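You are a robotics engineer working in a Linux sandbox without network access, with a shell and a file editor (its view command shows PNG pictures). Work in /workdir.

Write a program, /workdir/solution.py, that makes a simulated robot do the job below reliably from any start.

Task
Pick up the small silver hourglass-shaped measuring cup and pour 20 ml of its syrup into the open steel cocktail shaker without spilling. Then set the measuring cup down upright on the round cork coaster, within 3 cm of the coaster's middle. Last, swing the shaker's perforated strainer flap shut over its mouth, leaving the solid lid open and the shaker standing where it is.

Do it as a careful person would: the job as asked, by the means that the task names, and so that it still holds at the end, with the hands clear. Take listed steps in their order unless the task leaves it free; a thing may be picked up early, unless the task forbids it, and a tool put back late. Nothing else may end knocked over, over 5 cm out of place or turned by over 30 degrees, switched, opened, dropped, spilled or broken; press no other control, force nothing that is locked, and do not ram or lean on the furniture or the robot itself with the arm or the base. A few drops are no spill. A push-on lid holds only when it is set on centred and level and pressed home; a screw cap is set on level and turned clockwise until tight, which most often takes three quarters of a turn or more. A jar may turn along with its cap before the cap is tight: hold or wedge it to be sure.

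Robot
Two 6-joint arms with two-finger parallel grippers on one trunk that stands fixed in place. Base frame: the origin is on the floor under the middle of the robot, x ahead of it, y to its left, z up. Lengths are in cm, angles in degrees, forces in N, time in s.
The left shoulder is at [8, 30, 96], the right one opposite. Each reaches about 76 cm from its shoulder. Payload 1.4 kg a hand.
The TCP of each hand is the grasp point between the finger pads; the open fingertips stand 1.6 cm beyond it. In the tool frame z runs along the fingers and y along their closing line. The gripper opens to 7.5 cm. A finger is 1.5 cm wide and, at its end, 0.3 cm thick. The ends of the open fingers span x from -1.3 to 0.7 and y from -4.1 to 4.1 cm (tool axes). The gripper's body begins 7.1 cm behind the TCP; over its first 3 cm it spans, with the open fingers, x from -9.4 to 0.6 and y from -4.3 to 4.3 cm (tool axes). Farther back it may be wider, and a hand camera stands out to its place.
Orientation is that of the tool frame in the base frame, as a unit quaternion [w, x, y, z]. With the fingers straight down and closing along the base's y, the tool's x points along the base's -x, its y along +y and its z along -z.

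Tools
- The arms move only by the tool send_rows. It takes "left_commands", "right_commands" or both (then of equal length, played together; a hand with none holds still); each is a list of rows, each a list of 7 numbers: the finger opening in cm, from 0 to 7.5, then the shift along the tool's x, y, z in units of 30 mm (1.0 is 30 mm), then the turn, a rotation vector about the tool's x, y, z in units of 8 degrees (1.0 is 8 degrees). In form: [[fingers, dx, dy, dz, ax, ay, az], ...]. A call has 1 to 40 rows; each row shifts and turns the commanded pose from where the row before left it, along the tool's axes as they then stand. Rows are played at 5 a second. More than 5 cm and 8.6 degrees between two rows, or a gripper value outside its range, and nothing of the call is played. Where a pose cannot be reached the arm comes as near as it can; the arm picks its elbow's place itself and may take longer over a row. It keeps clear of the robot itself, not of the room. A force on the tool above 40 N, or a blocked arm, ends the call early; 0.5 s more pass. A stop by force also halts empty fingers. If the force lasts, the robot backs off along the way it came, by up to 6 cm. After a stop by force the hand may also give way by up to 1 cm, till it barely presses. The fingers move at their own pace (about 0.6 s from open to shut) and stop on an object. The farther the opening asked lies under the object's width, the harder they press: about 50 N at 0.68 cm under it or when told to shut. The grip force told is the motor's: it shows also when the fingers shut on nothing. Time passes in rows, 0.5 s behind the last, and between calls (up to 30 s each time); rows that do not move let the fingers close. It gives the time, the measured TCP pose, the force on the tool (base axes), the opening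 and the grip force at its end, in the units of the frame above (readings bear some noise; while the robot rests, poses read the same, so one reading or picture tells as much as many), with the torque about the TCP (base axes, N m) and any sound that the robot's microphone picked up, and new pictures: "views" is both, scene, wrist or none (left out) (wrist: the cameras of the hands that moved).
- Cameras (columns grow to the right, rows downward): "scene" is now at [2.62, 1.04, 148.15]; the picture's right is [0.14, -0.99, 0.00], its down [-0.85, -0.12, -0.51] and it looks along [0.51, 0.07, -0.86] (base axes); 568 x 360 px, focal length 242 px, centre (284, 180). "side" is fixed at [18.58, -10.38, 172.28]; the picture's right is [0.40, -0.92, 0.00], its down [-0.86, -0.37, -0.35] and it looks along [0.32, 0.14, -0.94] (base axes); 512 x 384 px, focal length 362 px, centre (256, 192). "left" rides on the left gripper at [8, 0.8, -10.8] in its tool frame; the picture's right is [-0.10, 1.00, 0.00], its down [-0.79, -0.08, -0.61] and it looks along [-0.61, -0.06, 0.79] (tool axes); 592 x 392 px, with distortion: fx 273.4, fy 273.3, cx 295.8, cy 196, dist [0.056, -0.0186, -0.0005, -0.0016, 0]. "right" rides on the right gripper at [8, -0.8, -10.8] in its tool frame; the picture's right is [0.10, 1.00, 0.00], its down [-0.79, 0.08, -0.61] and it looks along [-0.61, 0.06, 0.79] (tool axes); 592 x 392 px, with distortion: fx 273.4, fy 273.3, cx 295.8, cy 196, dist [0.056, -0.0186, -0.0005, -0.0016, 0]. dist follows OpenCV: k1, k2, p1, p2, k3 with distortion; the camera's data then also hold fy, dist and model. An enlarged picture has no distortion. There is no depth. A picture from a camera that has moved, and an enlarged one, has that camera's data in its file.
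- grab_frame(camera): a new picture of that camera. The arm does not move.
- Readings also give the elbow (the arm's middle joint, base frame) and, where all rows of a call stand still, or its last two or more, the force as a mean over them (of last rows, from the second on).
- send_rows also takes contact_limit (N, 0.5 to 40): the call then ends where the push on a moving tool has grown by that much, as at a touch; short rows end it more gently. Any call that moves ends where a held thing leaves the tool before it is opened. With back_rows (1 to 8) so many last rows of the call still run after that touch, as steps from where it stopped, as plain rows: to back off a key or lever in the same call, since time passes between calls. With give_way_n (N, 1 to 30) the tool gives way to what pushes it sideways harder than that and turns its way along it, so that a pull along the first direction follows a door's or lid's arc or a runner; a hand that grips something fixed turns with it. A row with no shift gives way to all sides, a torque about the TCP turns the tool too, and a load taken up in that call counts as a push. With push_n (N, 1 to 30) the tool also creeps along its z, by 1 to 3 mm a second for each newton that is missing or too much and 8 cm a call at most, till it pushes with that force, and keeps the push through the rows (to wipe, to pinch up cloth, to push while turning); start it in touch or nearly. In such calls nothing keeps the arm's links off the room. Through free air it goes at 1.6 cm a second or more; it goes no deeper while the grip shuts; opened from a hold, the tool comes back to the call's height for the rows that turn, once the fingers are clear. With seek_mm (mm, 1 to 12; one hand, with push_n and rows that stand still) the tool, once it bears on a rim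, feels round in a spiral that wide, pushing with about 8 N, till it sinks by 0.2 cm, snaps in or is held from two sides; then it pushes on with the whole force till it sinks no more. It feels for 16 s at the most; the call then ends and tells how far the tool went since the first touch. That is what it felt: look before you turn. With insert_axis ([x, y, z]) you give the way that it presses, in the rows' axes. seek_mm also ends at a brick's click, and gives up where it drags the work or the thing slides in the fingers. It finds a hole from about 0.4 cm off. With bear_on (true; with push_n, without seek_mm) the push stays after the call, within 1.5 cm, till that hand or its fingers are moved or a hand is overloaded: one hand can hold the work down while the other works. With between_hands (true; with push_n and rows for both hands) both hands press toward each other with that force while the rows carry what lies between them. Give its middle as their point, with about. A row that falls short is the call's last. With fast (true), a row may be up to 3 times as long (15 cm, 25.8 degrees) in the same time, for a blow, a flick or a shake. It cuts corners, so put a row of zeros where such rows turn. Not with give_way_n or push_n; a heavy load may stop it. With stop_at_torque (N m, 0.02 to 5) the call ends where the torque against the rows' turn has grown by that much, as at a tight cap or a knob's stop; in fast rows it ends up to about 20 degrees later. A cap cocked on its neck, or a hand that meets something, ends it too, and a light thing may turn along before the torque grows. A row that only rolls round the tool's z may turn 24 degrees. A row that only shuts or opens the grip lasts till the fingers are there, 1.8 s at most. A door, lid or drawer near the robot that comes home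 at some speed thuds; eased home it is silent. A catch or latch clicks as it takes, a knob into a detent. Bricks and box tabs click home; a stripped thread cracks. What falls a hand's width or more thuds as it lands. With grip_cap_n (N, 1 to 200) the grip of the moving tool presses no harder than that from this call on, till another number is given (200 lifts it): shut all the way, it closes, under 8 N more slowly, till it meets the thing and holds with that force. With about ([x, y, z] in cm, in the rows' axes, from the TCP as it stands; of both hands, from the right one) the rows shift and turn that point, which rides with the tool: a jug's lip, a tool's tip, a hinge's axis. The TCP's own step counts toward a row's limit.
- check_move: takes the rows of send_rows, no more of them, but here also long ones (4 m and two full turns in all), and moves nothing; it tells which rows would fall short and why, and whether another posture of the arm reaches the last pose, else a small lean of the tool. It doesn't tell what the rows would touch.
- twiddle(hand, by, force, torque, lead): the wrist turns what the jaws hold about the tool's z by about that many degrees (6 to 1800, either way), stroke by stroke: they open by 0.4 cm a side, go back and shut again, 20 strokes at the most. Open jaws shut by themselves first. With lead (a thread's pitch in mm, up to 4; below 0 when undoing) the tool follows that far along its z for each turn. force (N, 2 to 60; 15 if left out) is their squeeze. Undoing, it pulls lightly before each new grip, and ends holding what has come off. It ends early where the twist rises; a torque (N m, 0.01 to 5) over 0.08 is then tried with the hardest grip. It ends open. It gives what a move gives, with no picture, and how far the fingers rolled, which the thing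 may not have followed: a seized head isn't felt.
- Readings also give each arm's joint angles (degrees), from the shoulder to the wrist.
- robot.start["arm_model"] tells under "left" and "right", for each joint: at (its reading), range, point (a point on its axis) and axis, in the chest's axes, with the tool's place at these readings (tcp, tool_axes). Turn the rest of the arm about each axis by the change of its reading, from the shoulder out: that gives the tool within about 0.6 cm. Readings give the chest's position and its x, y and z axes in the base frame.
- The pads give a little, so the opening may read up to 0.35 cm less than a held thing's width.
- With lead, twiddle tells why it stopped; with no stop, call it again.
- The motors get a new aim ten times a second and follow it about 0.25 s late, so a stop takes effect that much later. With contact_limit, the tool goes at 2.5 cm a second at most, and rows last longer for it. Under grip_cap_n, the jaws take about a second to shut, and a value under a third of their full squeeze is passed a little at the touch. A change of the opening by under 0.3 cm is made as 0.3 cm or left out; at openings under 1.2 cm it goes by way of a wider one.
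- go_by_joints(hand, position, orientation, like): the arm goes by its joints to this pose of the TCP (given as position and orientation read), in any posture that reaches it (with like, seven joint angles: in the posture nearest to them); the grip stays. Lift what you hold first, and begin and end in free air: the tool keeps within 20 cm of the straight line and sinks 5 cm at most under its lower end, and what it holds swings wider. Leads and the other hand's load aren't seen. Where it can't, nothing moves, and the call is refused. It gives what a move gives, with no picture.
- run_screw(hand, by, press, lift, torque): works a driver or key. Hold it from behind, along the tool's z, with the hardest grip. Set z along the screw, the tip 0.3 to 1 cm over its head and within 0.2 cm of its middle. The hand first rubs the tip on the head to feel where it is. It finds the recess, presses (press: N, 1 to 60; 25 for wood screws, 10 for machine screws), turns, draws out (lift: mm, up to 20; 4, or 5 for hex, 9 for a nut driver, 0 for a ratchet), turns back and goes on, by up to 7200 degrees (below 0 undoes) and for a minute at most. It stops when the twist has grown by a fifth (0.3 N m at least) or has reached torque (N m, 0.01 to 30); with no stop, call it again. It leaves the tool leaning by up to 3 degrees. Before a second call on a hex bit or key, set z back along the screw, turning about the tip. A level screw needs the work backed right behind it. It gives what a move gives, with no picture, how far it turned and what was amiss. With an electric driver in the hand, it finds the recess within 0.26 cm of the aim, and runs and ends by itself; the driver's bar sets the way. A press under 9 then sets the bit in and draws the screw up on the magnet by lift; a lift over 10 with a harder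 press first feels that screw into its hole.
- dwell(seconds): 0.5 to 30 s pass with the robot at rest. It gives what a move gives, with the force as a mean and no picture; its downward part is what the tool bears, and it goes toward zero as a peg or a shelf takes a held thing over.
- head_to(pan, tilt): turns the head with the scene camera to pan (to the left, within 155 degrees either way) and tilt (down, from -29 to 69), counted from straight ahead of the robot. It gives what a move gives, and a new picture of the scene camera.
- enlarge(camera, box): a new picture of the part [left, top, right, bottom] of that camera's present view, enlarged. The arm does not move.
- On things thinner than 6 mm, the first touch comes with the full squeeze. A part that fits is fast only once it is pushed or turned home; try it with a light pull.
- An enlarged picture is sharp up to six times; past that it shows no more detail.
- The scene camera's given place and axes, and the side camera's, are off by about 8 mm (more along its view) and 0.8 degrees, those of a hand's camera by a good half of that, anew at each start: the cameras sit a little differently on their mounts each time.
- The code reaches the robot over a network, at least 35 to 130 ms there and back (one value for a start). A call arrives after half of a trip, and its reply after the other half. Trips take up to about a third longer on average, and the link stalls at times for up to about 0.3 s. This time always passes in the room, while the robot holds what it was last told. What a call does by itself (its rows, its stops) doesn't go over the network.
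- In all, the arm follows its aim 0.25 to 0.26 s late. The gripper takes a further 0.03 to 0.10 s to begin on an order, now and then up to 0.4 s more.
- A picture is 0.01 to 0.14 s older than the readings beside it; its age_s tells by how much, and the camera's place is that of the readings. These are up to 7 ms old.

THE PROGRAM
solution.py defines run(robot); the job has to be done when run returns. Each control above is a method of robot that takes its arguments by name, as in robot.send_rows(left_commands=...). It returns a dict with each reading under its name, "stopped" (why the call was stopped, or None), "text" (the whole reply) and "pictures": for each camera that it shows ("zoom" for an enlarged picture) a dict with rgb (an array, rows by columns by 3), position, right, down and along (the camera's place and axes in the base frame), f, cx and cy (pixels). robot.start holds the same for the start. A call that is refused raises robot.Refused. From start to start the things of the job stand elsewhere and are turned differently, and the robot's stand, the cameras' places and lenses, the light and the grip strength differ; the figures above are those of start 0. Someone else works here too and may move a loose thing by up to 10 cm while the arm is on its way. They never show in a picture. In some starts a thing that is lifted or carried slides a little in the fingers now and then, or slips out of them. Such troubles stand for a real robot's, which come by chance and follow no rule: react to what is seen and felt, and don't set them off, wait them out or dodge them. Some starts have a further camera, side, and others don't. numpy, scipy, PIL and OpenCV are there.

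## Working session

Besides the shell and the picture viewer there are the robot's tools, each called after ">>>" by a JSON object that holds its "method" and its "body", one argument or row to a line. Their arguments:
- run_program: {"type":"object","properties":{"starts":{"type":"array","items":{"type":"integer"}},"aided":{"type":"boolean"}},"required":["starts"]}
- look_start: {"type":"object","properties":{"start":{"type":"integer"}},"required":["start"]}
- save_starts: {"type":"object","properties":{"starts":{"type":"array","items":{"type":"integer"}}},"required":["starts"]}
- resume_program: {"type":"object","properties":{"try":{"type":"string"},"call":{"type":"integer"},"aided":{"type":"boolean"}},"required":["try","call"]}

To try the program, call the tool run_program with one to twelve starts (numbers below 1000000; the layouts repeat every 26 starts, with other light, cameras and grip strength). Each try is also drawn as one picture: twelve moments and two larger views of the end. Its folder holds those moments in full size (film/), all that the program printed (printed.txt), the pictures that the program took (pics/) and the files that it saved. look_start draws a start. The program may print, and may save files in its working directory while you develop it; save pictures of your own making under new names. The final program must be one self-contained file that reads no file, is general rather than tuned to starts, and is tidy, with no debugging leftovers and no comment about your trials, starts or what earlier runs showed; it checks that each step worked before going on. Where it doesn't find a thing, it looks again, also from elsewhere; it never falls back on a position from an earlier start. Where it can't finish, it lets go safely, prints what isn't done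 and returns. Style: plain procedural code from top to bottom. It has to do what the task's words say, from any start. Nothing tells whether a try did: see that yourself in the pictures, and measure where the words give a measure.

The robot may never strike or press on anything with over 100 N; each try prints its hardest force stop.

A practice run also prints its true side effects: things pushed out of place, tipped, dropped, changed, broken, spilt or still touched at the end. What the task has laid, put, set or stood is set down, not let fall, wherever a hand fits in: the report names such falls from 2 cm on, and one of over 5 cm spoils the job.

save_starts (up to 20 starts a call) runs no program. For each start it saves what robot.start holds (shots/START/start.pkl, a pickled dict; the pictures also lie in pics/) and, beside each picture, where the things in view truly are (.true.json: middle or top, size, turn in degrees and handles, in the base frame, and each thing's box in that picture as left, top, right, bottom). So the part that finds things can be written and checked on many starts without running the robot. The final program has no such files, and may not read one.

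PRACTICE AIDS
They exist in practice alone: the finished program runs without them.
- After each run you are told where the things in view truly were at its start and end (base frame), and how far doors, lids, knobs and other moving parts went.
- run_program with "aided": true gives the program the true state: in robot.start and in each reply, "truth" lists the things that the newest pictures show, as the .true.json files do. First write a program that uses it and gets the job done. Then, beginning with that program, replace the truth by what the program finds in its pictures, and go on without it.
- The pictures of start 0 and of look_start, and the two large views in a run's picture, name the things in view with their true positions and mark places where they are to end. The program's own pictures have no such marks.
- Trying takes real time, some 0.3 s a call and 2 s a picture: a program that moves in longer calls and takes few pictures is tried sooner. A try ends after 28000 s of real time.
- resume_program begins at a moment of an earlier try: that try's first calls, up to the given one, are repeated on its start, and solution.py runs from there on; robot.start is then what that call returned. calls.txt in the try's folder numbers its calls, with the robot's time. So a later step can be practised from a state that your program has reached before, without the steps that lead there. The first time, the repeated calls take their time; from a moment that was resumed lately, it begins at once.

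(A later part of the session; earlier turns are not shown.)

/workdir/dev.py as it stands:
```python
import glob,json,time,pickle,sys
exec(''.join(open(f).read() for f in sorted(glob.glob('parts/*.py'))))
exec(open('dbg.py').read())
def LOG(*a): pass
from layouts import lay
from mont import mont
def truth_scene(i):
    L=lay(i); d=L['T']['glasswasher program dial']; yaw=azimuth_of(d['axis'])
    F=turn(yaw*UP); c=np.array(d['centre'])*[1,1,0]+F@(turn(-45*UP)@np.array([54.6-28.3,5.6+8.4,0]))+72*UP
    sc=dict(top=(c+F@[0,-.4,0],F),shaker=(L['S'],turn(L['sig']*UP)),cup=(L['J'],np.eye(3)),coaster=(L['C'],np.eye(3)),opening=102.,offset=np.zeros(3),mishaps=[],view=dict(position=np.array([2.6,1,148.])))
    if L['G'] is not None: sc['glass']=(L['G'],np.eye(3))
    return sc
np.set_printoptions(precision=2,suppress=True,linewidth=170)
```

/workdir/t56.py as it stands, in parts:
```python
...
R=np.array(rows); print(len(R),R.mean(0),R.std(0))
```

```bash
cd /workdir; cat parts/60_plan.py
```

```text
# ---------------------------------------------------------------- planning


def wanted_grip(way):
    """The tool's pose in the cup's frame."""
    return np.array(way[0]), tool_axes(0, way[1])


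def grip_of(cup):
    """The tool's pose in the cup's frame, from the cup's pose in the tool frame."""
    grip = inverse(cup)
    return compose((np.zeros(3), turn(-azimuth_of(grip[1][:, 2]) * UP)), grip)


def beside(foot, grip, yaw, back=0.0, up=0.0):
    """The tool's pose at a standing cup, drawn back and raised."""
    return compose(foot, compose((np.zeros(3), turn(yaw * UP)), shifted(grip, [-back, 0, up])))


def stand_ratings(hand, scene, place, grip):
    """The merit of taking or leaving the cup at a place, for each of the YAWS."""
    poses = [beside((place, np.eye(3)), grip, yaw, *offset) for yaw in YAWS for offset in ((0, 0), *STAND_OFF, (0, 7))]
    rating = merit(hand, poses, scene, hand_points(7.5), (1.2, 5.0), ("cup", "top")).reshape(len(YAWS), -1).min(1)
    return 0.9 * rating + 0.1 * np.convolve(np.maximum(rating, -1), np.ones(5) / 5, "same")


def plan_stand(hand, scene, place, grip):
    """The merit and the yaw of the best way to take or leave the cup at a place."""
    rating = stand_ratings(hand, scene, place, grip)
    return rating.max(), YAWS[rating.argmax()]


def top_spots(scene):
    """Rows and columns of places on the worktop."""
    rows, columns = span(TOP_HALF[0] - 5, 3.5), span(TOP_HALF[1] - 5, 3.5)
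    return placed(scene["top"], grid(rows, columns, [0.0])).reshape(len(rows), len(columns), 3)


def off_coaster(scene, spots):
    return np.linalg.norm(spots - scene["coaster"][0], axis=-1) > COASTER_RADIUS + 4


def in_the_open(scene, spots):
    """Which places on the worktop are away from the things and in the head's view."""
    to_head = unit(scene["view"]["position"] - spots)
    sightlines = np.array([spots + height * UP + distance * to_head for height, distance in grid([2, 8], np.arange(0, 30, 2))])
    shown = outside_things(sightlines, scene, ("top", "cup")).min(0) > 1.8
    return shown & (outside_things(spots + 3 * UP, scene, ("top", "cup")) > 5)


def nearest(spots, place):
    return np.unravel_index(np.linalg.norm(spots - place, axis=-1).argmin(), spots.shape[:-1])


def carry_costs(hand, scene, place):
    """The cost of carrying the cup by its rim to or from a place, for each of the top's spots, the LIFTS and the YAWS."""
    spots, grip = top_spots(scene), wanted_grip(RIM)
    turned = [beside(ORIGIN, grip, yaw, 0, lift) for lift in LIFTS for yaw in YAWS]
    poses = [shifted(pose, spot) for spot in spots.reshape(-1, 3) for pose in turned]
    rating = merit(hand, poses, scene, hand_points(RIM[2], inverse(grip)), (1.5, 6.0), ("cup", "top"))
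    toll = cost_of(rating).reshape(*spots.shape[:2], len(LIFTS), len(YAWS)) + 0.4 * np.arange(len(LIFTS))[:, None] ** 0.5
    total = np.full(toll.shape, np.inf)
    total[nearest(spots, place)][0] = 3 * cost_of(stand_ratings(hand, scene, place, grip))
    for _ in range(30):
        total = np.minimum(total, toll + grey_erosion(total, structure=-CARRY_EFFORT.reshape(3, 3, 3, 3), mode="nearest"))
    return total


def plan_carry(hand, scene, start, goal):
    """The cost and the stops, as (place, lift, yaw), of the best way to carry the cup by its rim, low over the top."""
    spots, total = top_spots(scene), carry_costs(hand, scene, goal)
    costs = total[nearest(spots, start)][0] + 3 * cost_of(stand_ratings(hand, scene, start, wanted_grip(RIM)))
    states = [(*nearest(spots, start), 0, costs.argmin())]
    while True:
        nearby = np.clip(states[-1] + CARRY_STEPS, 0, np.array(total.shape) - 1)
        onward = total[tuple(nearby.T)] + CARRY_EFFORT
        if onward.min() >= total[states[-1]]:
            break
        states.append(tuple(nearby[onward.argmin()]))
    stops = [(spots[state[:2]], LIFTS[state[2]], YAWS[state[3]]) for state in states]
    return costs.min(), [(start, *stops[0][1:]), *stops[1:-1], (goal, *stops[-1][1:])]


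def edge_spots(hand, scene, grip, place):
    """Costs and spots, the best first, for a hand to take or leave the cup by its waist, on its way from or to a place."""
    spots = top_spots(scene)
    carrying, options = {other: carry_costs(other, scene, place)[:, :, 0] for other in SIDE}, []
    for index in map(tuple, np.argwhere(off_coaster(scene, spots) & in_the_open(scene, spots))):
        rating = plan_stand(hand, scene, spots[index], grip)[0]
        if rating > -0.1:
            onward = [carrying[other][index] + 3 * cost_of(stand_ratings(other, scene, spots[index], wanted_grip(RIM))) for other in SIDE]
            options.append((6 * cost_of(rating) + np.min(onward), spots[index]))
    return sorted(options, key=lambda option: option[0])


def best_spot(options):
    if not options:
        raise Trouble("there is no room for the cup near the worktop's edge")
    LOG("edge", *options[0])
    return options[0][1]


def pouring(shaker, grip, yaw, side, tilt, height):
    """The tool's pose with the cup tipped toward one side of the hand, its lip at a height over the shaker's mouth."""
    way = yaw + side
    R = turn(tilt * heading(way + 90)) @ turn(yaw * UP)
    lip = height * UP - 0.7 * heading(way) - np.interp(tilt, POUR_TILTS[:2], [2.0, 0.0]) * heading(yaw)
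    foot = lip - R @ (CUP_R[-1] * heading(side) + CUP_HEIGHT * UP)
    return compose((shaker[0], leaning_to(shaker[1][:, 2])), compose((foot, R), grip))


def plan_pour(hand, scene, grip):
    """The merit of the best way to pour, low and to the side, as (yaw, side, heights at POUR_TILTS)."""
    facing = azimuth_of(scene["shaker"][0] - shoulder_of(hand))
    options = grid(facing + span(60, 10), [-120, -105, -90, -75, -60, -45, 45, 60, 75, 90, 105, 120])
    heights = np.arange(4.0, 16.1, 1.0)
    poses = [pouring(scene["shaker"], grip, *option, tilt, 0) for tilt in POUR_TILTS for option in options]
    poses = [shifted(pose, height * UP) for height in heights for pose in poses]
    rating = merit(hand, poses, scene, hand_points(WAIST[2], inverse(grip)), (1.0, 3.0), ("cup",))
    rating = rating.reshape(len(heights), len(POUR_TILTS), len(options))
    rating[:, 1:] = np.minimum(rating[:, 1:], np.pad(rating, ((0, 1), (0, 0), (0, 0)), "edge")[1:, :-1])
    cost = cost_of(rating) + 0.012 * heights[:, None, None] * np.sign(POUR_TILTS - 1)[:, None]
    for t in range(len(POUR_TILTS) - 2, -1, -1):
        cost[:, t] += minimum_filter(cost[:, t + 1], (3, 1), mode="nearest")
    h, k = np.unravel_index((cost[:, 0] + 0.006 * np.abs(np.abs(options[:, 1]) - 90)).argmin(), cost[:, 0].shape)
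    steps = [h]
    for t in range(1, len(POUR_TILTS)):
        steps.append(min(np.clip(steps[-1] + np.array([0, -1, 1]), 0, len(heights) - 1), key=lambda h: cost[h, t, k]))
    return min(rating[h, t, k] for t, h in enumerate(steps)), (*options[k], heights[steps])


def plan_view(arm, scene, target, pitches, near):
    """A pose close to another, or pitched down from it, from which the hand's camera sees the target points well."""
    view = masked(moved_camera(arm["view"], arm["seat"]), ORIGIN, in_the_way(arm))
    rays = ray_of(view, grid([0.22, 0.5, 0.78], [0.17, 0.3, 0.45]) * size_of(view))
    spots = np.vstack([view["position"] + distance * rays for distance in (17, 21, 26, 32)])
    across = heading(azimuth_of(near[1][:, 2]) + 90)
    axes = [turn(yaw * UP) @ turn(pitch * across) @ near[1] for yaw in span(60, 15) for pitch in pitches]
    poses = [(target.mean(0) - R @ spot, R) for R in axes for spot in spots]
    seen = np.array([placed(inverse(pose), target) for pose in poses])
    shown = in_view(view, seen, 25).mean(1)
    away = [np.linalg.norm(p - near[0]) + np.linalg.norm(turn_between(R, near[1])) / 4 for p, R in poses]
    rating = merit(arm["hand"], poses, scene, hand_points(arm["width"], arm["cup"]), (2.0, 6.0))
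    k = (np.minimum(rating, 0.5 + 0.3 * rating) + 2 * np.minimum(rating, 0) + 1.5 * shown - 0.012 * np.array(away)).argmax()
    if rating[k] < 0:
        raise Trouble("the hand finds no place to look from")
    return poses[k]


def plan_clearing(hand, scene, pose):
    """A pose in free air, from which the shut fingers come straight to a pose near the shaker."""
    back = -pose[1][:, 2]
    ways = unit(grid([0, 0.5, 1], [0, 1], [-1, 0, 1])[3:] @ np.array([UP, back, unit(np.cross(UP, back))]))
    poses = [shifted(pose, way * distance) for way in ways for distance in (1.5, 3, 4.5, 6)]
    cost = cost_of(merit(hand, poses, scene, hand_points(0), (0.3, 3.5)))
    return poses[4 * cost.reshape(-1, 4).sum(1).argmin() + 3]


def plan_route(arm, scene, goal):
    """The merit and the waypoints of a clear way from where the hand is to a goal."""
    start, hand = arm["pose"], arm["hand"]

    def aside(pose, height, back):
        return shifted(pose, max(height - pose[0][2], 0) * UP - back * heading(azimuth_of(pose[0] - shoulder_of(hand))))

    routes = [[goal]]
    for height, first, second in grid([0, 88, 94, 100, 106], [0, 7, 14], [0, 7, 14]):
        routes.append([aside(start, height, first), aside(goal, height, second), goal])
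    halfway = start[1] @ turn(turn_between(start[1], goal[1]) / 2)
    for hub in grid([34, 42], SIDE[hand] * np.array([2, 14, 26]), [96, 103, 110]):
        routes.append([aside(start, start[0][2] + 4, 0), (hub, halfway), aside(goal, goal[0][2] + 4, 0), goal])
    paths = [sum((between(a, b, 2.0, 9.0) for a, b in zip([start] + route, route)), []) for route in routes]
    rating = merit(hand, [start] + sum(paths, []), scene, hand_points(arm["width"], arm["cup"]), (1.2, 5.5))
    parts = np.split(rating[1:] - min(rating[0], rating[-1], 0), np.cumsum([len(path) for path in paths])[:-1])
    k = np.argmax([3 * part.min() - 0.1 * (1 - part).sum() - 0.02 * len(part) for part in parts])
    return parts[k].min(), routes[k]


def pushing(shaker, R, spots, opening):
    """For shut fingers with axes R: the TCP places at which they touch the strainer from outside, at spots on it."""
    hinge, up, normal, axis = flap_frame(0, opening)
    origin, F = compose(shaker, (hinge, np.stack([up, axis, normal], 1)))
    tip = np.array([0.2, 0, 1.5])
    fingers = (finger_points(0, 0.4)[np.abs(finger_points(0, 0.4)[:, 2]) < 3.4] - tip) @ R.transpose(0, 2, 1) @ F
    u, s, w = np.moveaxis(fingers[:, None] + spots[:, None], -1, 0)
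    on_tab = (np.abs(u - 8.2) < 1.3) & (np.abs(s) < 0.9)
    lift = np.where(on_tab, 0.25 - w, np.where(np.hypot(u - HINGE_RADIUS, s) < 3.2, -w, -9)).max(-1)
    return (origin + (spots + lift[..., None] * UP) @ F.T - (R @ tip)[:, None]).reshape(-1, 3), F[:, 2]


def push_costs(hand, scene, R, opening):
    """For each of the axes at each of the PUSH_SPOTS: the places and costs of touching the strainer, and of standing off it."""
    axes, now = np.repeat(R, len(PUSH_SPOTS), 0), dict(scene, opening=opening)
    touching, normal = pushing(scene["shaker"], R, PUSH_SPOTS * [1, 1, 0], opening)
    hooking = axes[:, :, 2] @ normal
    slant = np.minimum((0.9 - hooking) / 0.7, (opening / 40 - 0.1 - hooking) / 0.5)
    places = touching, touching + 1.7 * unit(normal - np.maximum(hooking, 0)[:, None] * axes[:, :, 2])
    usable, costs = slant > -0.1, []
    for p in places:
        poses, rating = list(zip(p[usable], axes[usable])), np.full(len(p), -3.0)
        if poses:
            rating[usable] = np.minimum(merit(hand, poses, now, body_points(), (0.3, 2.8)),
                                        merit(hand, poses, now, finger_points(0), (0.3, 2.8), ("strainer", "tin")))
        usable = rating > -0.3
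        costs.append(cost_of(np.minimum(rating, slant)) + np.tile(PUSH_SPOTS[:, 2], len(R)))
    return places, costs


def plan_push(hand, scene):
    """The cost and the poses of the best stroke toward shutting the strainer; the first and last stand off it.

    The hand may turn a little from stop to stop. The stroke ends early where starting afresh is easier than going on.
    """
    facing = azimuth_of(scene["shaker"][0] - shoulder_of(hand))
    ranges = facing + span(60, 10), [7, 11, 16, 22, 29, 37, 46, 56, 67], span(75, 25)
    R = np.array([tool_axes(*angles) for angles in grid(*ranges)])
    shape = (*map(len, ranges), len(PUSH_SPOTS))
    stops = [push_costs(hand, scene, R, angle) for angle in np.linspace(scene["opening"], 0, int(scene["opening"] / 11) + 2)]
    touch, off = np.moveaxis(np.reshape([costs for _, costs in stops], (len(stops), 2, *shape)), 1, 0)
    changes = grid([-1, 0, 1], [-1, 0, 1], [-1, 0, 1], [0])
    effort = 0.05 * np.abs(changes).sum(1)
    going_on, ending = [np.full(shape, np.inf)], [touch[-1] + off[-1]]
    for k in range(len(stops) - 2, -1, -1):
        rest = np.minimum(going_on[0], ending[0])
        going_on.insert(0, touch[k] + grey_erosion(rest, structure=-effort.reshape(3, 3, 3, 1), mode="nearest"))
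        ending.insert(0, touch[k] + off[k] + 1.0 + (off[k] + going_on[0]).min())
    total = off[0] + going_on[0]
    states = [np.unravel_index(total.argmin(), shape)]
    for k in range(1, len(stops)):
        nearby = np.clip(states[-1] + changes, 0, np.array(shape) - 1)
        states.append(tuple(nearby[(np.minimum(going_on[k], ending[k])[tuple(nearby.T)] + effort).argmin()]))
        if ending[k][states[-1]] < going_on[k][states[-1]]:
            break
    picks = [np.ravel_multi_index(state, shape) for state in states]
    visits = [(0, 1)] + [(k, 0) for k in range(len(picks))] + [(len(picks) - 1, 1)]
    poses = [(stops[k][0][standing_off][picks[k]], R[picks[k] // len(PUSH_SPOTS)]) for k, standing_off in visits]
    global DBG; DBG=(np.array([-np.log(1e-9+stops[k][1][o][picks[k]]-PUSH_SPOTS[states[k][3],2])/5 for k,o in visits]),[''.join('%x'%x for x in s) for s in states])
    return total.min(), poses, scene["opening"] * (1 - (len(picks) - 1) / (len(stops) - 1))
```

```bash
cd /workdir; cp solution.py solution_030.py; sed -n 33,36p runs/030_start18/calls.txt; ls runs/030_start18 | head -30
cat > xg.py <<'EOF'
import numpy as np
from scipy.spatial.transform import Rotation
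DEEP=float('@DEEP@'); FORCE=float('@FORCE@'); HIGH=float('@HIGH@')
def run(robot):
    np.set_printoptions(precision=2,suppress=True)
    r=robot.start
    w,x,y,z=r['left_orientation']; R=Rotation.from_quat([x,y,z,w]).as_matrix()
    fwd=R[:,2]*[1,1,0]; fwd/=np.linalg.norm(fwd)
    def go(v,n,op,rest=1,**k):
        d=list(map(float,np.array(v)@R/3/n))
        return robot.send_rows(left_commands=[[op,*d,0,0,0]]*n+[[op,0,0,0,0,0,0]]*rest,**k)
    def st(tag,r):
        e=robot.enlarge(camera='left',box=[150,100,450,300])
        j=[t for t in e.get('truth',[]) if t['name']=='jigger']
        p=np.array(r['left_position'])
        print(tag,'t',r['time'],'p',p,'w',r['left_gripper_width'],'ff',r['left_finger_force'],r['stopped'],j and (np.array(j[0]['centre'])-p,j[0]['tilt']))
    if DEEP or HIGH: r=go(fwd*DEEP+[0,0,HIGH],3,7.5,2)
    st('before',r)
    r=go([0,0,0],1,0.0,7,grip_cap_n=FORCE); st('closed',r)
    r=go([0,0,2.2],5,0.0,1); st('lift',r)
    for k in range(4):
        if r['stopped']: break
        r=go([0,0,1.0],2,0.0,1); st('up',r)
    for k in range(6):
        if r['stopped']: break
        r=go([0,0,0],1,0.0,4); st('rest',r)
EOF
cat > mk.sh <<'EOF'
sed "s/@DEEP@/$1/;s/@FORCE@/$2/;s/@HIGH@/$3/" xg.py > solution.py
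EOF
bash mk.sh 0 25 0
```

```text
33 33.2 s send_rows
34 36.1 s send_rows
35 38.2 s send_rows
36 42.5 s send_rows
calibrate201.pkl.gz
calibrate202.pkl.gz
calls.txt
film
film.png
fit01_calibrate2.jpg
fit02_calibrate2.jpg
fit03_level.jpg
fit04_level.jpg
fit05_level.jpg
fit06_sight.jpg
fit07_sight.jpg
fit08_sight.jpg
fit09_level.jpg
fit10_level.jpg
fit11_level.jpg
fit12_sight.jpg
fit13_sight.jpg
fit14_sight.jpg
fit15_sight.jpg
level03.pkl.gz
level04.pkl.gz
level05.pkl.gz
level09.pkl.gz
level10.pkl.gz
level11.pkl.gz
log.txt
pics
printed.txt
sight06.pkl.gz
```

>>> {"method": "resume_program", "body": {
  "try": "runs/030_start18",
  "call": 32,
  "aided": true
}}

```text
start 18: the program ran to its end; ended at 50 s after 25 calls; force stops 0; side effects: jigger is still touched; picture: runs/031_start18/film.png
truly, at the start (base frame, cm): jigger middle [27.9, 3.5, 76.4], turned 124.0 degrees; left cocktail shaker middle [46.5, -4.7, 79.9], turned -112.0 degrees; coaster middle [57.4, -17.0, 72.3], turned -79.0 degrees; left cocktail shaker strainer middle [46.5, -8.7, 92.5], turned to 102.0 degrees (shut 0.0, open 104.0); shot glass middle [47.5, 19.2, 75.0], turned 45.0 degrees; glasswasher start button middle [47.4, -26.2, 64.1], slid to -0.0 (shut 0.0, open 0.2); left cocktail shaker lid middle [50.1, -1.3, 91.9], turned to 102.1 degrees (shut 0.0, open 104.0); glasswasher program dial middle [28.3, -8.4, 64.7], turned to 0.0 degrees (shut 0.0, open 240.0)
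truly, at the end (base frame, cm): jigger middle [27.9, 2.6, 80.8], turned 105.0 degrees; left cocktail shaker middle [46.5, -4.7, 79.9], turned -112.0 degrees; coaster middle [57.4, -17.0, 72.3], turned -79.0 degrees; left cocktail shaker strainer middle [46.5, -8.7, 92.5], turned to 102.0 degrees (shut 0.0, open 104.0); glasswasher program dial middle [28.3, -8.4, 64.7], turned to 0.0 degrees (shut 0.0, open 240.0); left cocktail shaker lid middle [50.1, -1.3, 91.9], turned to 102.1 degrees (shut 0.0, open 104.0); shot glass middle [47.5, 19.2, 75.0], turned 45.0 degrees; glasswasher start button middle [47.4, -26.2, 64.1], slid to -0.0 (shut 0.0, open 0.2); glasswasher door middle [38.0, -11.5, 40.2], turned to -0.0 degrees (shut 0.0, open 88.0)
truly, parts that move: left cocktail shaker strainer turns from 0 (shut) to 104 (open) degrees: 102 at the start, 102 to 102 on the way, 102 at the end; glasswasher start button slides from 0 (shut) to 2 (open) mm: -0 at the start, -0 to -0 on the way, -0 at the end; left cocktail shaker lid turns from 0 (shut) to 104 (open) degrees: 102.1 at the start, 102.1 to 102.1 on the way, 102.1 at the end; glasswasher program dial turns from 0 (shut) to 240 (open) degrees: 0 at the start, 0 to 0 on the way, 0 at the end; glasswasher door turns from 0 (shut) to 88 (open) degrees: -0 at the start, -0 to -0 on the way, -0 at the end
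before t 28.6 p [27.48  2.72 75.  ] w 7.51 ff 0.1 None (array([0.42, 0.78, 1.4 ]), 0)
closed t 33.2 p [27.51  2.68 74.9 ] w 2.75 ff 20.8 None (array([0.59, 0.62, 1.6 ]), 3)
lift t 35.2 p [27.33  2.84 76.68] w 2.52 ff 6.6 None (array([ 0.57, -0.14,  0.22]), 16)
up t 36.4 p [27.46  2.85 77.62] w 2.41 ff 22.6 None (array([ 0.54, -0.15,  0.18]), 16)
up t 37.7 p [27.43  2.79 78.64] w 2.41 ff 23.2 None (array([ 0.57, -0.09,  0.16]), 16)
up t 38.9 p [27.46  2.76 79.73] w 2.41 ff 23.3 None (array([ 0.54, -0.16,  0.17]), 16)
up t 40.2 p [27.47  2.77 80.66] w 2.41 ff 22.7 None (array([ 0.53, -0.17,  0.14]), 16)
rest t 41.8 p [27.47  2.77 80.66] w 2.41 ff 22.9 None (array([ 0.53, -0.17,  0.14]), 16)
rest t 43.5 p [27.46  2.77 80.66] w 2.41 ff 22.1 None (array([ 0.54, -0.17,  0.14]), 16)
rest t 45.1 p [27.45  2.77 80.66] w 2.41 ff 22.1 None (array([ 0.55, -0.17,  0.14]), 16)
rest t 46.8 p [27.45  2.77 80.66] w 2.41 ff 22.9 None (array([ 0.55, -0.17,  0.14]), 16)
rest t 48.5 p [27.44  2.77 80.66] w 2.41 ff 22.7 None (array([ 0.46, -0.17,  0.14]), 16)
rest t 50.1 p [27.43  2.77 80.66] w 2.41 ff 22.6 None (array([ 0.47, -0.17,  0.14]), 16)
```

```bash
cd /workdir; bash mk.sh 0.8 25 0
```

```text
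(no output)
```

>>> {"method": "resume_program", "body": {
  "try": "runs/030_start18",
  "call": 32,
  "aided": true
}}

```text
start 18: the program ran to its end; ended at 51 s after 26 calls; force stops 0; side effects: jigger is still touched; picture: runs/032_start18/film.png
truly, at the start (base frame, cm): jigger middle [27.9, 3.5, 76.4], turned 124.0 degrees; left cocktail shaker middle [46.5, -4.7, 79.9], turned -112.0 degrees; coaster middle [57.4, -17.0, 72.3], turned -79.0 degrees; left cocktail shaker strainer middle [46.5, -8.7, 92.5], turned to 102.0 degrees (shut 0.0, open 104.0); shot glass middle [47.5, 19.2, 75.0], turned 45.0 degrees; glasswasher start button middle [47.4, -26.2, 64.1], slid to -0.0 (shut 0.0, open 0.2); left cocktail shaker lid middle [50.1, -1.3, 91.9], turned to 102.1 degrees (shut 0.0, open 104.0); glasswasher program dial middle [28.3, -8.4, 64.7], turned to 0.0 degrees (shut 0.0, open 240.0)
truly, at the end (base frame, cm): jigger middle [27.8, 3.6, 82.0], turned 125.0 degrees; left cocktail shaker middle [46.5, -4.7, 79.9], turned -112.0 degrees; coaster middle [57.4, -17.0, 72.3], turned -79.0 degrees; left cocktail shaker strainer middle [46.5, -8.7, 92.5], turned to 102.0 degrees (shut 0.0, open 104.0); glasswasher program dial middle [28.3, -8.4, 64.7], turned to 0.0 degrees (shut 0.0, open 240.0); left cocktail shaker lid middle [50.1, -1.3, 91.9], turned to 102.1 degrees (shut 0.0, open 104.0); shot glass middle [47.5, 19.2, 75.0], turned 45.0 degrees; glasswasher start button middle [47.4, -26.2, 64.1], slid to -0.0 (shut 0.0, open 0.2); glasswasher door middle [38.0, -11.5, 40.2], turned to -0.0 degrees (shut 0.0, open 88.0)
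truly, parts that move: left cocktail shaker strainer turns from 0 (shut) to 104 (open) degrees: 102 at the start, 102 to 102 on the way, 102 at the end; glasswasher start button slides from 0 (shut) to 2 (open) mm: -0 at the start, -0 to -0 on the way, -0 at the end; left cocktail shaker lid turns from 0 (shut) to 104 (open) degrees: 102.1 at the start, 102.1 to 102.1 on the way, 102.1 at the end; glasswasher program dial turns from 0 (shut) to 240 (open) degrees: 0 at the start, 0 to 0 on the way, 0 at the end; glasswasher door turns from 0 (shut) to 88 (open) degrees: -0 at the start, -0 to -0 on the way, -0 at the end
before t 30.2 p [27.49  1.9  75.05] w 7.51 ff 0.1 None (array([0.41, 1.6 , 1.35]), 0)
closed t 34.4 p [27.7   1.79 75.03] w 3.57 ff 22.6 None (array([0.5 , 1.61, 1.37]), 0)
lift t 36.3 p [27.43  1.98 76.67] w 3.57 ff 22.5 None (array([0.47, 1.62, 1.33]), 2)
up t 37.5 p [27.41  1.99 77.64] w 3.57 ff 23.1 None (array([0.49, 1.61, 1.36]), 2)
up t 38.8 p [27.47  1.95 78.71] w 3.57 ff 23.2 None (array([0.43, 1.55, 1.29]), 2)
up t 40.0 p [27.45  1.97 79.61] w 3.57 ff 22.6 None (array([0.45, 1.63, 1.29]), 2)
up t 41.3 p [27.43  1.96 80.66] w 3.57 ff 22.8 None (array([0.47, 1.64, 1.34]), 1)
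rest t 43.0 p [27.42  1.96 80.67] w 3.57 ff 22.9 None (array([0.48, 1.64, 1.33]), 1)
rest t 44.6 p [27.42  1.96 80.67] w 3.57 ff 22.4 None (array([0.48, 1.64, 1.33]), 1)
rest t 46.3 p [27.42  1.96 80.67] w 3.57 ff 22.7 None (array([0.48, 1.64, 1.33]), 1)
rest t 47.9 p [27.41  1.96 80.67] w 3.57 ff 22.5 None (array([0.49, 1.64, 1.33]), 1)
rest t 49.6 p [27.41  1.96 80.67] w 3.57 ff 22.5 None (array([0.49, 1.64, 1.33]), 2)
rest t 51.2 p [27.4   1.96 80.67] w 3.57 ff 23.0 None (array([0.4 , 1.64, 1.33]), 2)
```

```bash
cd /workdir; export OMP_NUM_THREADS=1; cp solution_030.py solution.py; rm -rf /tmp/hide; mkdir /tmp/hide; mv runs/031_* runs/032_* /tmp/hide/; python3 t72.py 2>&1 | tail -70; mv /tmp/hide/* runs/
```

```text
025_start0     l w 2.86 seen [ 0.2 -0.1  2.5] 21 true [-0.1 -0.3  2.4] 23 | 0.3/2.6/21 0.1/2.6/18 0.1/3.0/10
025_start16    l w 2.65 seen [ 0.1 -0.   2.4] 18 true [ 0.5 -0.2  2.6] 19 | 0.2/2.6/20 -0.6/2.6/7 0.9/2.7/16
025_start16    l w 2.95 seen [0.2 0.  2.4] 20 true [ 0.9 -0.2  2.7] 19 | 0.8/2.8/14 1.0/2.8/14 0.4/2.6/9
025_start18    l w 2.58 seen [0.2 0.1 2.6] 22 true [ 0.3 -0.2  2.5] 23 | -0.2/2.7/17 0.1/2.8/19 0.1/3.0/6
025_start2     l w 2.7 seen [0.3 0.1 2.5] 20 true [-0.   0.1  2. ] 23 | 0.1/2.6/21 0.1/2.6/20 0.2/2.6/19
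025_start23    l w 2.77 seen [0.1 0.  2.4] 20 true [-0.  -0.3  2.4] 23 | 0.2/2.4/22 0.2/2.5/22 -0.0/2.4/24
025_start24    l w 2.92 seen [0.2 0.  2.4] 22 true [ 0.7 -0.2  2.5] 21 | 0.8/2.6/17 0.8/2.6/17 0.8/2.5/18
025_start5     l w 2.68 seen [ 0.4 -0.2  2.6] 20 true [ 0.2 -0.4  2.7] 22 | 0.2/2.6/18 0.2/2.9/10 -0.1/3.0/-2
025_start8     l w 2.93 seen [0.2 0.1 2.4] 19 true [ 0.2 -0.2  2.3] 20 | 0.3/2.5/22 0.5/2.5/21 0.3/2.8/11
026_start10    l w 2.73 seen [0.3 0.1 2.7] 19 true [ 0.1 -0.   2.8] 21 | 0.3/2.6/22 0.2/2.6/20 0.4/2.6/20
026_start12    l w 2.66 seen [0.1 0.1 2.6] 19 true [-0.3  0.1  2.4] 21 | 0.0/2.7/20 0.0/2.7/22 -0.1/2.9/12
026_start14    l w 2.81 seen [ 0.2 -0.   2.2] 20 true [-0.3  0.   1.7] 22 | 0.2/2.4/22 0.2/2.4/22 0.2/2.4/22
026_start17    l w 2.7 seen [ 0.2 -0.   2.4] 17 true [-0.3  0.   2.2] 18 | 0.3/2.6/20 0.3/2.5/19 0.3/2.5/19
026_start18    l w 2.69 seen [ 0.2 -0.   2.4] 19 true [ 0.3 -0.3  2.3] 20 | 0.0/2.5/18 -0.4/2.6/13 0.0/2.7/11
026_start2     l w 3.52 seen [0.3 0.1 2.6] 19 true [0.6 0.  2.3] 21 | 0.5/2.8/19 0.4/2.8/17 0.4/2.7/17
026_start2     l w 2.72 seen [ 0.1 -0.   2.6] 19 true [-0. -0.  2.] 18 | 0.5/2.8/19 0.4/2.8/17 0.4/2.7/17
026_start20    l w 3.0 seen [0.3 0.3 2.6] 20 true [-0.2 -0.   2.5] 23 | 0.3/2.5/23 0.3/2.5/22 0.4/2.7/17
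026_start22    l w 2.71 seen [0.3 0.1 2.4] 19 true [ 0.3 -0.1  2.4] 20 | 0.3/2.4/20 0.3/2.5/20 0.3/2.4/20
026_start4     l w 2.8 seen [0.3 0.1 2.5] 19 true [ 0.1 -0.   2.2] 22 | 0.1/2.6/22 0.1/2.7/22 0.2/2.6/21
026_start5     l w 2.84 seen [0.2 0.1 2.3] 20 true [ 0.1 -0.   2.5] 22 | 0.3/2.3/22 0.3/2.3/22 0.1/2.4/17
026_start7     l w 2.72 seen [0.3 0.2 2.4] 19 true [ 0.3 -0.   2.4] 21 | 0.1/2.4/20 0.1/2.6/17 -0.0/3.0/2
026_start8     l w 2.61 seen [0.3 0.1 2.5] 20 true [ 0.3 -0.2  2.3] 19 | 0.3/2.5/16 0.4/2.5/16 0.3/3.0/5
026_start8     l w 2.57 seen [0.1 0.3 2.7] 19 true [-0.2  0.2  2.5] 19 | 0.2/2.6/16 -0.6/3.7/14 0.9/2.7/17
026_start8     l w 3.0 seen [ 0.2 -0.1  2.3] 21 true [ 0.5 -0.4  2.3] 19 | 0.9/2.7/18 0.8/2.7/17 0.8/2.6/19
027_start104   l w 2.78 seen [ 0.1 -0.   2.4] 20 true [-0.1 -0.2  2.3] 22 | 0.1/2.6/22 0.1/2.6/22 0.0/2.6/21
027_start1087  l w 2.77 seen [ 0.4 -0.1  2.4] 19 true [ 0.4 -0.3  2.5] 20 | -0.1/2.1/26 0.3/2.4/20 -0.1/2.3/17
027_start1087  l w 2.7 seen [ 0.2 -0.1  2.7] 20 true [ 0.3 -0.3  2.9] 22 | 0.2/2.5/20 0.2/2.5/21 0.2/2.5/19
027_start131   l w 2.74 seen [-0.   0.1  2.5] 23 true [ 0.1 -0.3  2.5] 21 | 0.7/2.4/17 0.6/2.4/14 0.6/2.4/14
027_start2023  l w 2.66 seen [ 0.5 -0.1  2.6] 19 true [ 0.5 -0.2  2.7] 20 | 0.3/2.5/19 0.4/2.5/19 0.4/2.6/19
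027_start211   l w 3.33 seen [0.1 0.  2.5] 20 true [ 0.1 -0.1  2.7] 22 | 0.0/2.5/21 0.2/2.5/22 -0.3/2.4/26
027_start211   l w 3.38 seen [0.1 0.1 2.5] 20 true [0.1 0.  2.7] 21 | 0.0/2.5/21 0.2/2.5/22 -0.3/2.4/26
027_start211   l w 2.75 seen [ 0.3 -0.1  2.5] 19 true [-0.1 -0.3  2.5] 20 | 0.0/2.5/21 0.2/2.5/22 -0.3/2.4/26
027_start292   l w 2.69 seen [0.  0.1 2.5] 20 true [-0.6  0.2  2.2] 21 | 0.1/2.6/20 0.1/2.6/21 0.1/3.0/10
027_start373   l w 2.73 seen [0.1 0.2 2.4] 20 true [-0.5  0.2  2.1] 22 | 0.1/2.6/22 0.0/2.5/23 0.0/2.5/20
027_start4     l w 2.64 seen [0.1 0.  2.6] 19 true [-0.  -0.1  2.3] 20 | 0.3/2.7/19 0.2/2.7/18 0.1/2.7/17
027_start401   l w 3.15 seen [ 0.6 -0.   2.5] 21 true [ 0.2 -0.2  2.3] 23 | 0.6/2.7/20 0.6/2.6/22 0.4/2.6/20
027_start51    l w 2.96 seen [0.3 0.1 2.5] 19 true [0.  0.  2.4] 21 | 0.3/2.5/22 0.5/2.5/22 0.4/2.5/21
027_start533   l w 2.77 seen [ 0.2 -0.1  2.5] 21 true [ 0.4 -0.3  2.7] 20 | 0.3/2.5/18 0.5/2.5/17 0.4/2.5/17
027_start717   l w 2.63 seen [-0.  -0.   2.3] 21 true [ 0.6 -0.2  2.2] 19 | 0.5/2.6/14 0.5/2.6/14 0.5/2.5/14
029_start211   l w 2.73 seen [0.4 0.2 2.5] 20 true [0.1 0.1 2.4] 20 | 0.4/2.5/19 0.4/2.5/19 0.1/2.5/16
029_start3113  r w 2.78 seen [0.2 0.  2.4] 20 true [0.1 0.  2.3] 20 | 0.6/2.3/19 0.5/2.3/19 0.6/2.3/18
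029_start3274  r w 2.74 seen [0.2 0.1 2.5] 21 true [-0.6 -0.1  1.8] 21 | 0.3/2.7/19 0.3/2.7/18 0.4/2.7/18
029_start4004  l w 2.7 seen [ 0.1 -0.1  2.3] 20 true [ 0.2 -0.2  2.1] 19 | -0.9/3.4/7 -0.5/3.5/7 -0.4/3.4/-5
029_start4116  l w 2.79 seen [0.1 0.1 2.5] 19 true [ 0.1 -0.1  2.3] 20 | 0.1/2.6/21 0.2/2.7/20 0.3/2.7/19
029_start4228  l w 2.75 seen [0.2 0.1 2.5] 21 true [ 0.  -0.1  2.4] 23 | 0.4/2.5/20 0.3/2.5/19 0.3/2.5/18
029_start4333  l w 2.74 seen [0.2 0.1 2.4] 19 true [-0.3  0.1  2. ] 20 | 0.4/2.5/20 0.3/2.5/20 0.4/2.5/19
029_start4454  l w 2.64 seen [0.2 0.1 2.5] 20 true [ 0.3 -0.3  2.3] 19 | 0.5/2.6/17 0.5/2.6/16 0.4/2.6/13
029_start4555  l w 2.7 seen [ 0.2 -0.   2.5] 20 true [ 0.4 -0.1  2.6] 21 | -0.2/2.6/17 -0.2/2.7/12 -0.1/2.8/9
029_start533   r w 2.81 seen [ 0.4 -0.   2.5] 20 true [0.3 0.1 2.1] 20 | 0.5/2.4/20 0.5/2.4/20 0.6/2.4/20
030_start16    l w 2.65 seen [0.3 0.  2.6] 19 true [ 0.3 -0.2  2.5] 20 | 0.2/2.6/17 0.2/2.6/15 0.0/2.9/7
030_start17    l w 2.73 seen [0.4 0.1 2.4] 19 true [-0.2  0.1  2.1] 20 | 0.3/2.5/20 0.4/2.5/20 0.3/2.5/19
030_start18    l w 2.79 seen [0.1 0.  2.4] 19 true [ 0.3 -0.3  2.2] 21 |
030_start3113  r w 2.73 seen [ 0.2 -0.1  2.6] 19 true [0.1 0.  2.5] 20 | 0.4/2.5/20 0.4/2.5/20 0.4/2.4/20
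030_start3113  r w 2.73 seen [ 0.3 -0.1  2.5] 20 true [0.3 0.  2.4] 21 | 0.4/2.5/20 0.4/2.4/21 0.4/2.5/20
030_start4004  l w 2.68 seen [0.3 0.2 2.7] 19 true [0.2 0.  2.3] 19 | 0.4/2.7/19 0.3/2.7/20 0.3/2.9/12
030_start4116  l w 2.79 seen [0.2 0.2 2.4] 19 true [ 0.4 -0.1  2.1] 18 | 0.5/2.5/19 0.3/2.5/18 0.5/2.5/18
030_start4454  l w 2.7 seen [0.2 0.  2.6] 20 true [ 0.1 -0.3  2.3] 19 | 0.3/2.6/19 0.1/3.0/2 0.1/3.1/-4
030_start5     l w 2.68 seen [0.2 0.1 2.5] 21 true [ 0.5 -0.1  2.6] 20 | 0.3/2.6/17 0.2/2.6/18 0.2/2.8/10
```

```bash
cd /workdir; grep -v "true cup\| survey " runs/030_start4454/log.txt | awk '$1>=20 && $1<=150' | cut -c1-250
```

```text
24 rows l 8 [34.2  9.6 77.8] lag [0.1 0.1 0.2] lead [0. 0. 0.] F [0.  2.1 2. ] w 7.50 q [ 15.  33.   0. 151. -53.  32. -36.] 
24 sight cup [ 0.   -0.22 -0.05] 0.67 lean [-0.7   1.09] #7
26 rows l 7 [34.8  5.2 77.1] lag [-0.   0.1  0.1] lead [0. 0. 0.] F [0.2 0.1 1.5] w 7.50 q [ 22.  41.   0. 148. -68.  37. -24.] 
26 sight cup [-0.09 -0.04 -0.05] 0.72 lean [-0.5   0.51] #8
28 rows l 7 [34.6  5.  74.5] lag [-0.1  0.   0.1] lead [0. 0. 0.] F [-0.1  1.3  2.9] w 7.50 q [ 23.  48.   0. 146. -72.  38. -24.] 
32 rows l 8 [34.8  5.  74.5] lag [ 0.1 -0.   0.1] lead [0. 0. 0.] F [-0.9  0.7 -0.7] w 2.70 q [ 23.  48.   0. 146. -73.  38. -24.] 
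34 rows l 6 [34.5  5.1 76. ] lag [-0.2  0.1 -0.6] lead [0. 0. 0.] F [ 1.6 -0.2 -4.9] w 2.70 q [ 23.  42.   0. 147. -67.  38. -24.] 
35 rows l 2 [34.6  5.1 76.3] lag [-0.3  0.2 -0.7] lead [ 0.2 -0.1  0.5] F [ 1.5 -0.5 -1.4] w 2.68 q [ 23.  42.   0. 147. -68.  38. -24.] 
35 grip [ 2.58 -0.06  0.57] z[-0.94 -0.   -0.33] 0.66 lean [ 0.03 -0.47] #9
35 route 0.60 3 [60.42 -5.32 87.25] z[ 0.94 -0.02 -0.33]
41 rows l 23 [60.2 -5.1 87.1] lag [-0.2  0.3 -0.1] lead [0. 0. 0.] F [-3.8  4.4  0.8] w 2.40 q [ 41.  54.   0.  76. -15. 127.  18.] 
41 grip [ 2.98 -0.    0.02] z[-1.   -0.01 -0.04] 0.65 lean [17.7  -1.26] #10
41 sight shaker [-0.48 -0.01  0.24] 0.58 lean [-0.74  0.36] #11
41 pour 0.87 [ 8.79 90.   15.   14.   13.   12.   11.   12.   13.  ]
41 route 0.43 1 [68.7   2.02 97.11] z[ 0.99  0.15 -0.03]
48 rows l 11 [68.5  1.9 96.3] lag [-0.2 -0.1 -0.8] lead [0. 0. 0.] F [-6.3  3.6  0.8] w 2.40 q [ 33.  56.   0.  67. -31. 131.   5.] 
48 grip [ 3.08  0.01 -0.11] z[-1.   -0.01 -0.03] 0.66 lean [ 1.58 -0.56] #12
50 rows l 8 [70.7  0.7 96.9] lag [-0.3 -0.  -0.3] lead [0. 0. 0.] F [-7.9  4.2  0.4] w 2.40 q [ 32.  61.   0.  59. -29. 130.  22.] 
50 grip [ 3.07  0.01 -0.09] z[-1.   -0.01 -0.03] 0.72 lean [-2.83 16.88] #13
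50 sight shaker [0.5  0.69 0.15] 0.45 lean [-1.23  0.2 ] #14
54 rows l 3 [71.2  1.4 97. ] lag [-0.3  0.1 -0.4] lead [0. 0. 0.] F [-7.4  4.7  0.2] w 2.40 q [ 32.  61.   0.  58. -29. 130.  22.] 
54 tilt 18.00 17.05
58 rows l 18 [71.6 -0.3 97.2] lag [-0.1 -0.1 -0.1] lead [0. 0. 0.] F [-1.5  1.   0.9] w 2.40 q [ 31.  62.   0.  58. -30. 129.  44.] 
58 grip [ 2.97 -0.    0.01] z[-1.   -0.01 -0.04] 0.70 lean [-6.28 35.84] #15
58 sight shaker [-0.35 -0.36 -0.17] 0.55 lean [-0.84 -0.12] #16
61 rows l 3 [71.4 -0.5 96.6] lag [ 0.1  0.1 -0.4] lead [0. 0. 0.] F [ 2.   0.1 -0.6] w 2.38 q [ 32.  62.   0.  59. -31. 129.  44.] 
61 tilt 40 39.15
65 rows l 18 [71.4 -1.4 97.2] lag [ 0.1 -0.1 -1.3] lead [0. 0. 0.] F [ 4.2 -2.2 -2.1] w 2.38 q [ 32.  62.   0.  61. -32. 128.  64.] 
65 grip [ 3.01 -0.03 -0.06] z[-1.   -0.01 -0.03] 0.62 lean [-7.18 49.1 ] #17
65 sight shaker [0.04 0.32 0.19] 0.62 lean [-1.07 -0.34] #18
68 rows l 3 [71.5 -1.1 96.9] lag [ 0.  -0.1 -1.9] lead [0. 0. 0.] F [ 4.9 -4.2 -1.9] w 2.38 q [ 31.  62.   0.  61. -33. 128.  64.] 
69 rows l 4 [71.4 -1.  98.3] lag [-0.  -0.1 -2. ] lead [-0.   0.1  1.5] F [ 6.5 -4.2 -2.5] w 2.38 q [ 31.  61.   0.  62. -33. 128.  64.] 
70 rows l 2 [71.4 -1.  98.5] lag [-0.1 -0.2 -2.1] lead [0.  0.1 1.8] F [ 2.9 -2.7 -2.6] w 2.38 q [ 31.  61.   0.  62. -34. 128.  64.] 
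70 tilt 61.03 60.76
72 rows l 9 [71.5 -1.1 99.2] lag [ 0.  -0.2 -2.6] lead [0.  0.1 1.8] F [ 3.5 -1.9 -2.1] w 2.38 q [ 31.  60.   0.  62. -34. 128.  70.] 
72 grip [ 3.01 -0.12 -0.02] z[-1.    0.   -0.01] 0.63 lean [-7.59 52.47] #19
72 sight shaker [ 0.07  0.06 -0.03] 0.56 lean [-1.46 -0.21] #20
75 rows l 2 [71.5 -1.1 99.4] lag [ 0.  -0.3 -2.3] lead [0.  0.1 1.8] F [ 1.7 -1.5 -3. ] w 2.38 q [ 31.  60.   0.  62. -34. 129.  70.] 
76 rows l 2 [71.5 -1.  99.5] lag [ 0.1 -0.3 -2.2] lead [-0.   0.3  1.8] F [ 7.  -4.6 -2.8] w 2.38 q [ 31.  60.   0.  62. -34. 129.  70.] 
76 tilt 67.53 67.61
77 rows l 3 [71.5 -1.  99.8] lag [ 0.1 -0.3 -2.2] lead [-0.   0.3  1.8] F [ 0.1  0.6 -2.7] w 2.38 q [ 31.  60.   0.  62. -35. 129.  71.] 
82 rows l 20 [71.5 -1.  99.9] lag [ 0.1 -0.3 -2.2] lead [-0.   0.3  1.8] F [ 0.3 -0.6 -2.3] w 2.38 q [ 31.  60.   0.  62. -35. 129.  71.] 
82 grip [ 2.95 -0.11 -0.04] z[-1.    0.01 -0.03] 0.64 lean [-9.7  52.89] #21
82 tilt 69.03 69.48
87 rows l 21 [69.2  3.  97.2] lag [ 0.3 -0.  -1.8] lead [-0.   0.3  1.8] F [ 6.4 -3.5 -1.8] w 2.35 q [ 32.  56.   0.  67. -34. 131.   4.] 
87 edge 3.27 [53.45 22.2  72.28]
87 route 0.64 3 [53.71 21.91 82.2 ] z[ 0.64 -0.76 -0.14]
95 rows l 31 [53.4 21.7 82. ] lag [-0.3 -0.3 -0.2] lead [0. 0. 0.] F [-2.3 -0.5  2.5] w 2.33 q [ -6.  45.   0. 128. -69.  35. -10.] 
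95 grip [ 3.09  0.   -0.33] z[-1.   -0.    0.07] 0.65 lean [ 8.07 -9.94] #22
98 rows l 8 [53.9 21.8 77.4] lag [ 0.1 -0.1  0.3] lead [0. 0. 0.] F [-2.2 -1.9  2.5] w 2.33 q [ -6.  60.   0. 122. -86.  34.  -3.]  left hand out of reach, approached as far as the arm can: row 7 (row 7: joint 4 at its end (1 is at the shoulder); sho
99 rows l 3 [53.9 21.8 77.4] lag [ 0.3 -0.1  0.5] lead [-0.1  0.1 -0.2] F [-1.1 -0.8  2.9] w 2.33 q [ -6.  60.   0. 122. -86.  33.  -3.]  left hand out of reach, approached as far as the arm can: row 2 (row 2: joint 4 at its end (1 is at the shoulder
100 rows l 3 [54.  22.  77.4] lag [0.4 0.1 0.4] lead [-0.1  0.  -0.2] F [-2.6 -0.4  2.4] w 2.33 q [ -7.  61.   0. 121. -86.  33.  -3.]  left hand out of reach, approached as far as the arm can: row 2 (row 2: joint 4 at its end (1 is at the shoulder);
101 rows l 3 [54.  22.  77.4] lag [0.5 0.2 0.4] lead [-0.2 -0.1 -0.2] F [-1.7 -0.7  2.1] w 2.33 q [ -7.  61.   0. 121. -86.  33.  -3.]  left hand out of reach, approached as far as the arm can: row 1 (row 1: joint 4 at its end (1 is at the shoulder);
102 rows l 3 [54.  22.  77.3] lag [0.5 0.2 0.3] lead [-0.2 -0.1 -0.2] F [-2.9 -1.4  4.7] w 2.33 q [ -7.  61.   0. 121. -86.  33.  -3.]  left hand out of reach, approached as far as the arm can: row 1 (row 1: joint 4 at its end (1 is at the shoulder);
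103 rows l 2 [54.  21.9 77.1] lag [-0.  -0.   0.1] lead [0. 0. 0.] F [-1.7 -0.1  3. ] w 2.33 q [ -7.  61.   0. 121. -87.  33.  -3.] 
104 rows l 2 [54.  22.  76.7] lag [ 0. -0.  0.] lead [0. 0. 0.] F [-1.4 -0.3  2.7] w 2.33 q [ -7.  62.   0. 121. -87.  33.  -3.] 
105 rows l 2 [54.1 22.  76.4] lag [ 0.1 -0.   0. ] lead [0. 0. 0.] F [-1.8  0.1  2.6] w 2.33 q [ -7.  63.   0. 120. -87.  33.  -3.] 
106 rows l 2 [54.1 22.  76.3] lag [0.2 0.  0.2] lead [0. 0. 0.] F [-2.5  0.2  2.5] w 2.33 q [ -7.  63.   0. 120. -87.  32.  -3.] 
107 rows l 2 [54.2 22.  75.9] lag [ 0.2 -0.   0.1] lead [0. 0. 0.] F [-2.2 -0.7  1.6] w 2.33 q [ -7.  64.   0. 119. -87.  32.  -3.] 
108 rows l 2 [54.1 22.  75.6] lag [ 0.2 -0.   0.1] lead [0. 0. 0.] F [-1.9 -0.5  3.1] w 2.33 q [ -7.  65.   0. 119. -87.  32.  -3.] 
108 rows l 2 [54.1 22.  75.3] lag [ 0.2 -0.   0.1] lead [0. 0. 0.] F [-1.2 -0.6  2.1] w 2.33 q [ -7.  65.   0. 118. -87.  32.  -3.] 
110 rows l 2 [54.1 22.  75. ] lag [0.2 0.  0.1] lead [0. 0. 0.] F [-1.7 -0.6  2.8] w 2.33 q [ -7.  66.   0. 118. -88.  32.  -3.] 
110 rows l 2 [54.3 22.  75. ] lag [ 0.3 -0.   0.3] lead [0. 0. 0.] F [-3.5 -0.1  3.6] w 2.33 q [ -7.  66.   0. 117. -88.  32.  -4.] 
112 rows l 2 [54.5 22.  74.9] lag [0.5 0.  0.6] lead [0. 0. 0.] F [-2.8  0.3  2.8] w 2.33 q [ -7.  66.   0. 117. -88.  32.  -4.] 
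112 rows l 2 [54.6 22.  74.9] lag [0.7 0.  0.9] lead [0. 0. 0.] F [-2.3 -0.4  4.2] w 2.33 q [ -7.  67.   0. 116. -88.  32.  -4.] 
112 pressed [ 1.96  1.75  1.37  1.06  0.94  0.59  0.23 -0.08 -0.38 -0.41 -0.42 -0.46]
113 rows l 2 [54.6 22.  75. ] lag [0.7 0.  0.3] lead [0. 0. 0.] F [ 2.8  0.1 -2.4] w 2.33 q [ -7.  67.   0. 116. -88.  32.  -4.] 
115 rows l 4 [54.4 22.  74.8] lag [0.4 0.  0.1] lead [0. 0. 0.] F [ 0.5 -0.1 -1. ] w 7.50 q [ -7.  67.   0. 117. -88.  32.  -4.] 
117 rows l 14 [54.9 22.1 77.1] lag [ 6.1 -6.9 -2.7] lead [0. 0. 0.] F [ 1.6 -0.4 -2.8] w 7.50 q [ -7.  63.   0. 118. -87.  32.  -2.]  left hand out of reach, approached as far as the arm can: row 5 (row 5: joint 4 at its end (1 is at the shoulder); s
117 TROUBLE the left arm didn't get through: it fell short
117 route 0.10 3 [30. 35. 96.] z[ 0.44 -0.37 -0.82]
121 rows l 17 [29.8 34.7 95.9] lag [-0.2 -0.3 -0.1] lead [0. 0. 0.] F [ 1.7 -1.  -1.7] w 7.50 q [-24. -19.   0. 128.  53.  58. -57.] 
122 rows l 1 [29.8 34.8 95.9] lag [-0.2 -0.2 -0.1] lead [0. 0. 0.] F [-1.5 -2.7 -1.8] w 7.50 q [-24. -19.   0. 127.  53.  58. -57.] 
122 level 5.43 1.33 0.71 lean [-0.02  0.2 ] #23
122 level 5.43 1.33 0.74 lean [-0.01  0.28] #24
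122 level 5.43 1.36 0.72 lean [-0.    0.34] #25
122 content 6.24 {'keep': np.float64(4.981024759526093), 'aim': np.float64(4.981024759526093)}
122 carry left 1.73 9 2.20 -40 -40
122 route 1.00 3 [49.41 27.4  82.9 ] z[ 0.66 -0.56 -0.5 ]
128 rows l 13 [49.7 27.7 83.3] lag [0.3 0.2 0.4] lead [0. 0. 0.] F [-0.9  0.8  2.9] w 7.50 q [ -9.  24.   0. 131. -26.  49. -27.] 
128 sight cup [-1.46  0.38  0.09] 0.68 lean [ 0.85 -1.91] #26
136 rows l 7 [51.4 24.6 81.5] lag [-0.1 -0.   0.4] lead [0. 0. 0.] F [-3.5  0.3  1.3] w 7.50 q [ -3.  29.   0. 128. -29.  55. -24.] 
137 rows l 2 [51.4 24.5 81. ] lag [-0.2 -0.   0.2] lead [ 0.1  0.  -0.3] F [-3.4  0.   1.1] w 7.50 q [ -3.  30.   0. 128. -29.  55. -24.] 
137 sight cup [ 0.18 -0.24 -0.06] 0.58 lean [-1.42  0.15] #27
139 rows l 7 [54.7 21.9 80.3] lag [-0.2  0.1  0.2] lead [ 0.1  0.  -0.3] F [-2.9  1.9  1.1] w 7.50 q [  1.  37.   0. 121. -33.  57. -19.] 
139 sight cup [ 0.14 -0.22 -0.03] 0.70 lean [-1.04  0.34] #28
141 rows l 7 [54.9 21.7 77.8] lag [-0.2  0.1  0.2] lead [ 0.1  0.  -0.3] F [-2.9  0.4  1.7] w 7.50 q [  1.  42.   0. 120. -38.  57. -19.] 
145 rows l 8 [55.1 21.7 77.9] lag [-0.   0.1  0.3] lead [ 0.1  0.  -0.3] F [-3.7 -0.4  2.8] w 3.94 q [  1.  42.   0. 120. -38.  57. -19.] 
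147 rows l 6 [54.8 21.7 78.9] lag [-0.4  0.1 -0.9] lead [ 0.1  0.  -0.3] F [ 1.3  0.3 -2.6] w 3.94 q [  1.  39.   0. 120. -33.  57. -19.] 
148 rows l 3 [55.  21.7 79.8] lag [-0.3  0.2 -1. ] lead [ 0.3 -0.1  0.7] F [ 3.2  0.  -3.2] w 3.94 q [  1.  38.   0. 120. -34.  57. -19.] 
148 grip [ 5.48 -0.08  2.41] z[-0.87 -0.   -0.49] 0.68 lean [ 0.02 -0.2 ] #29
```

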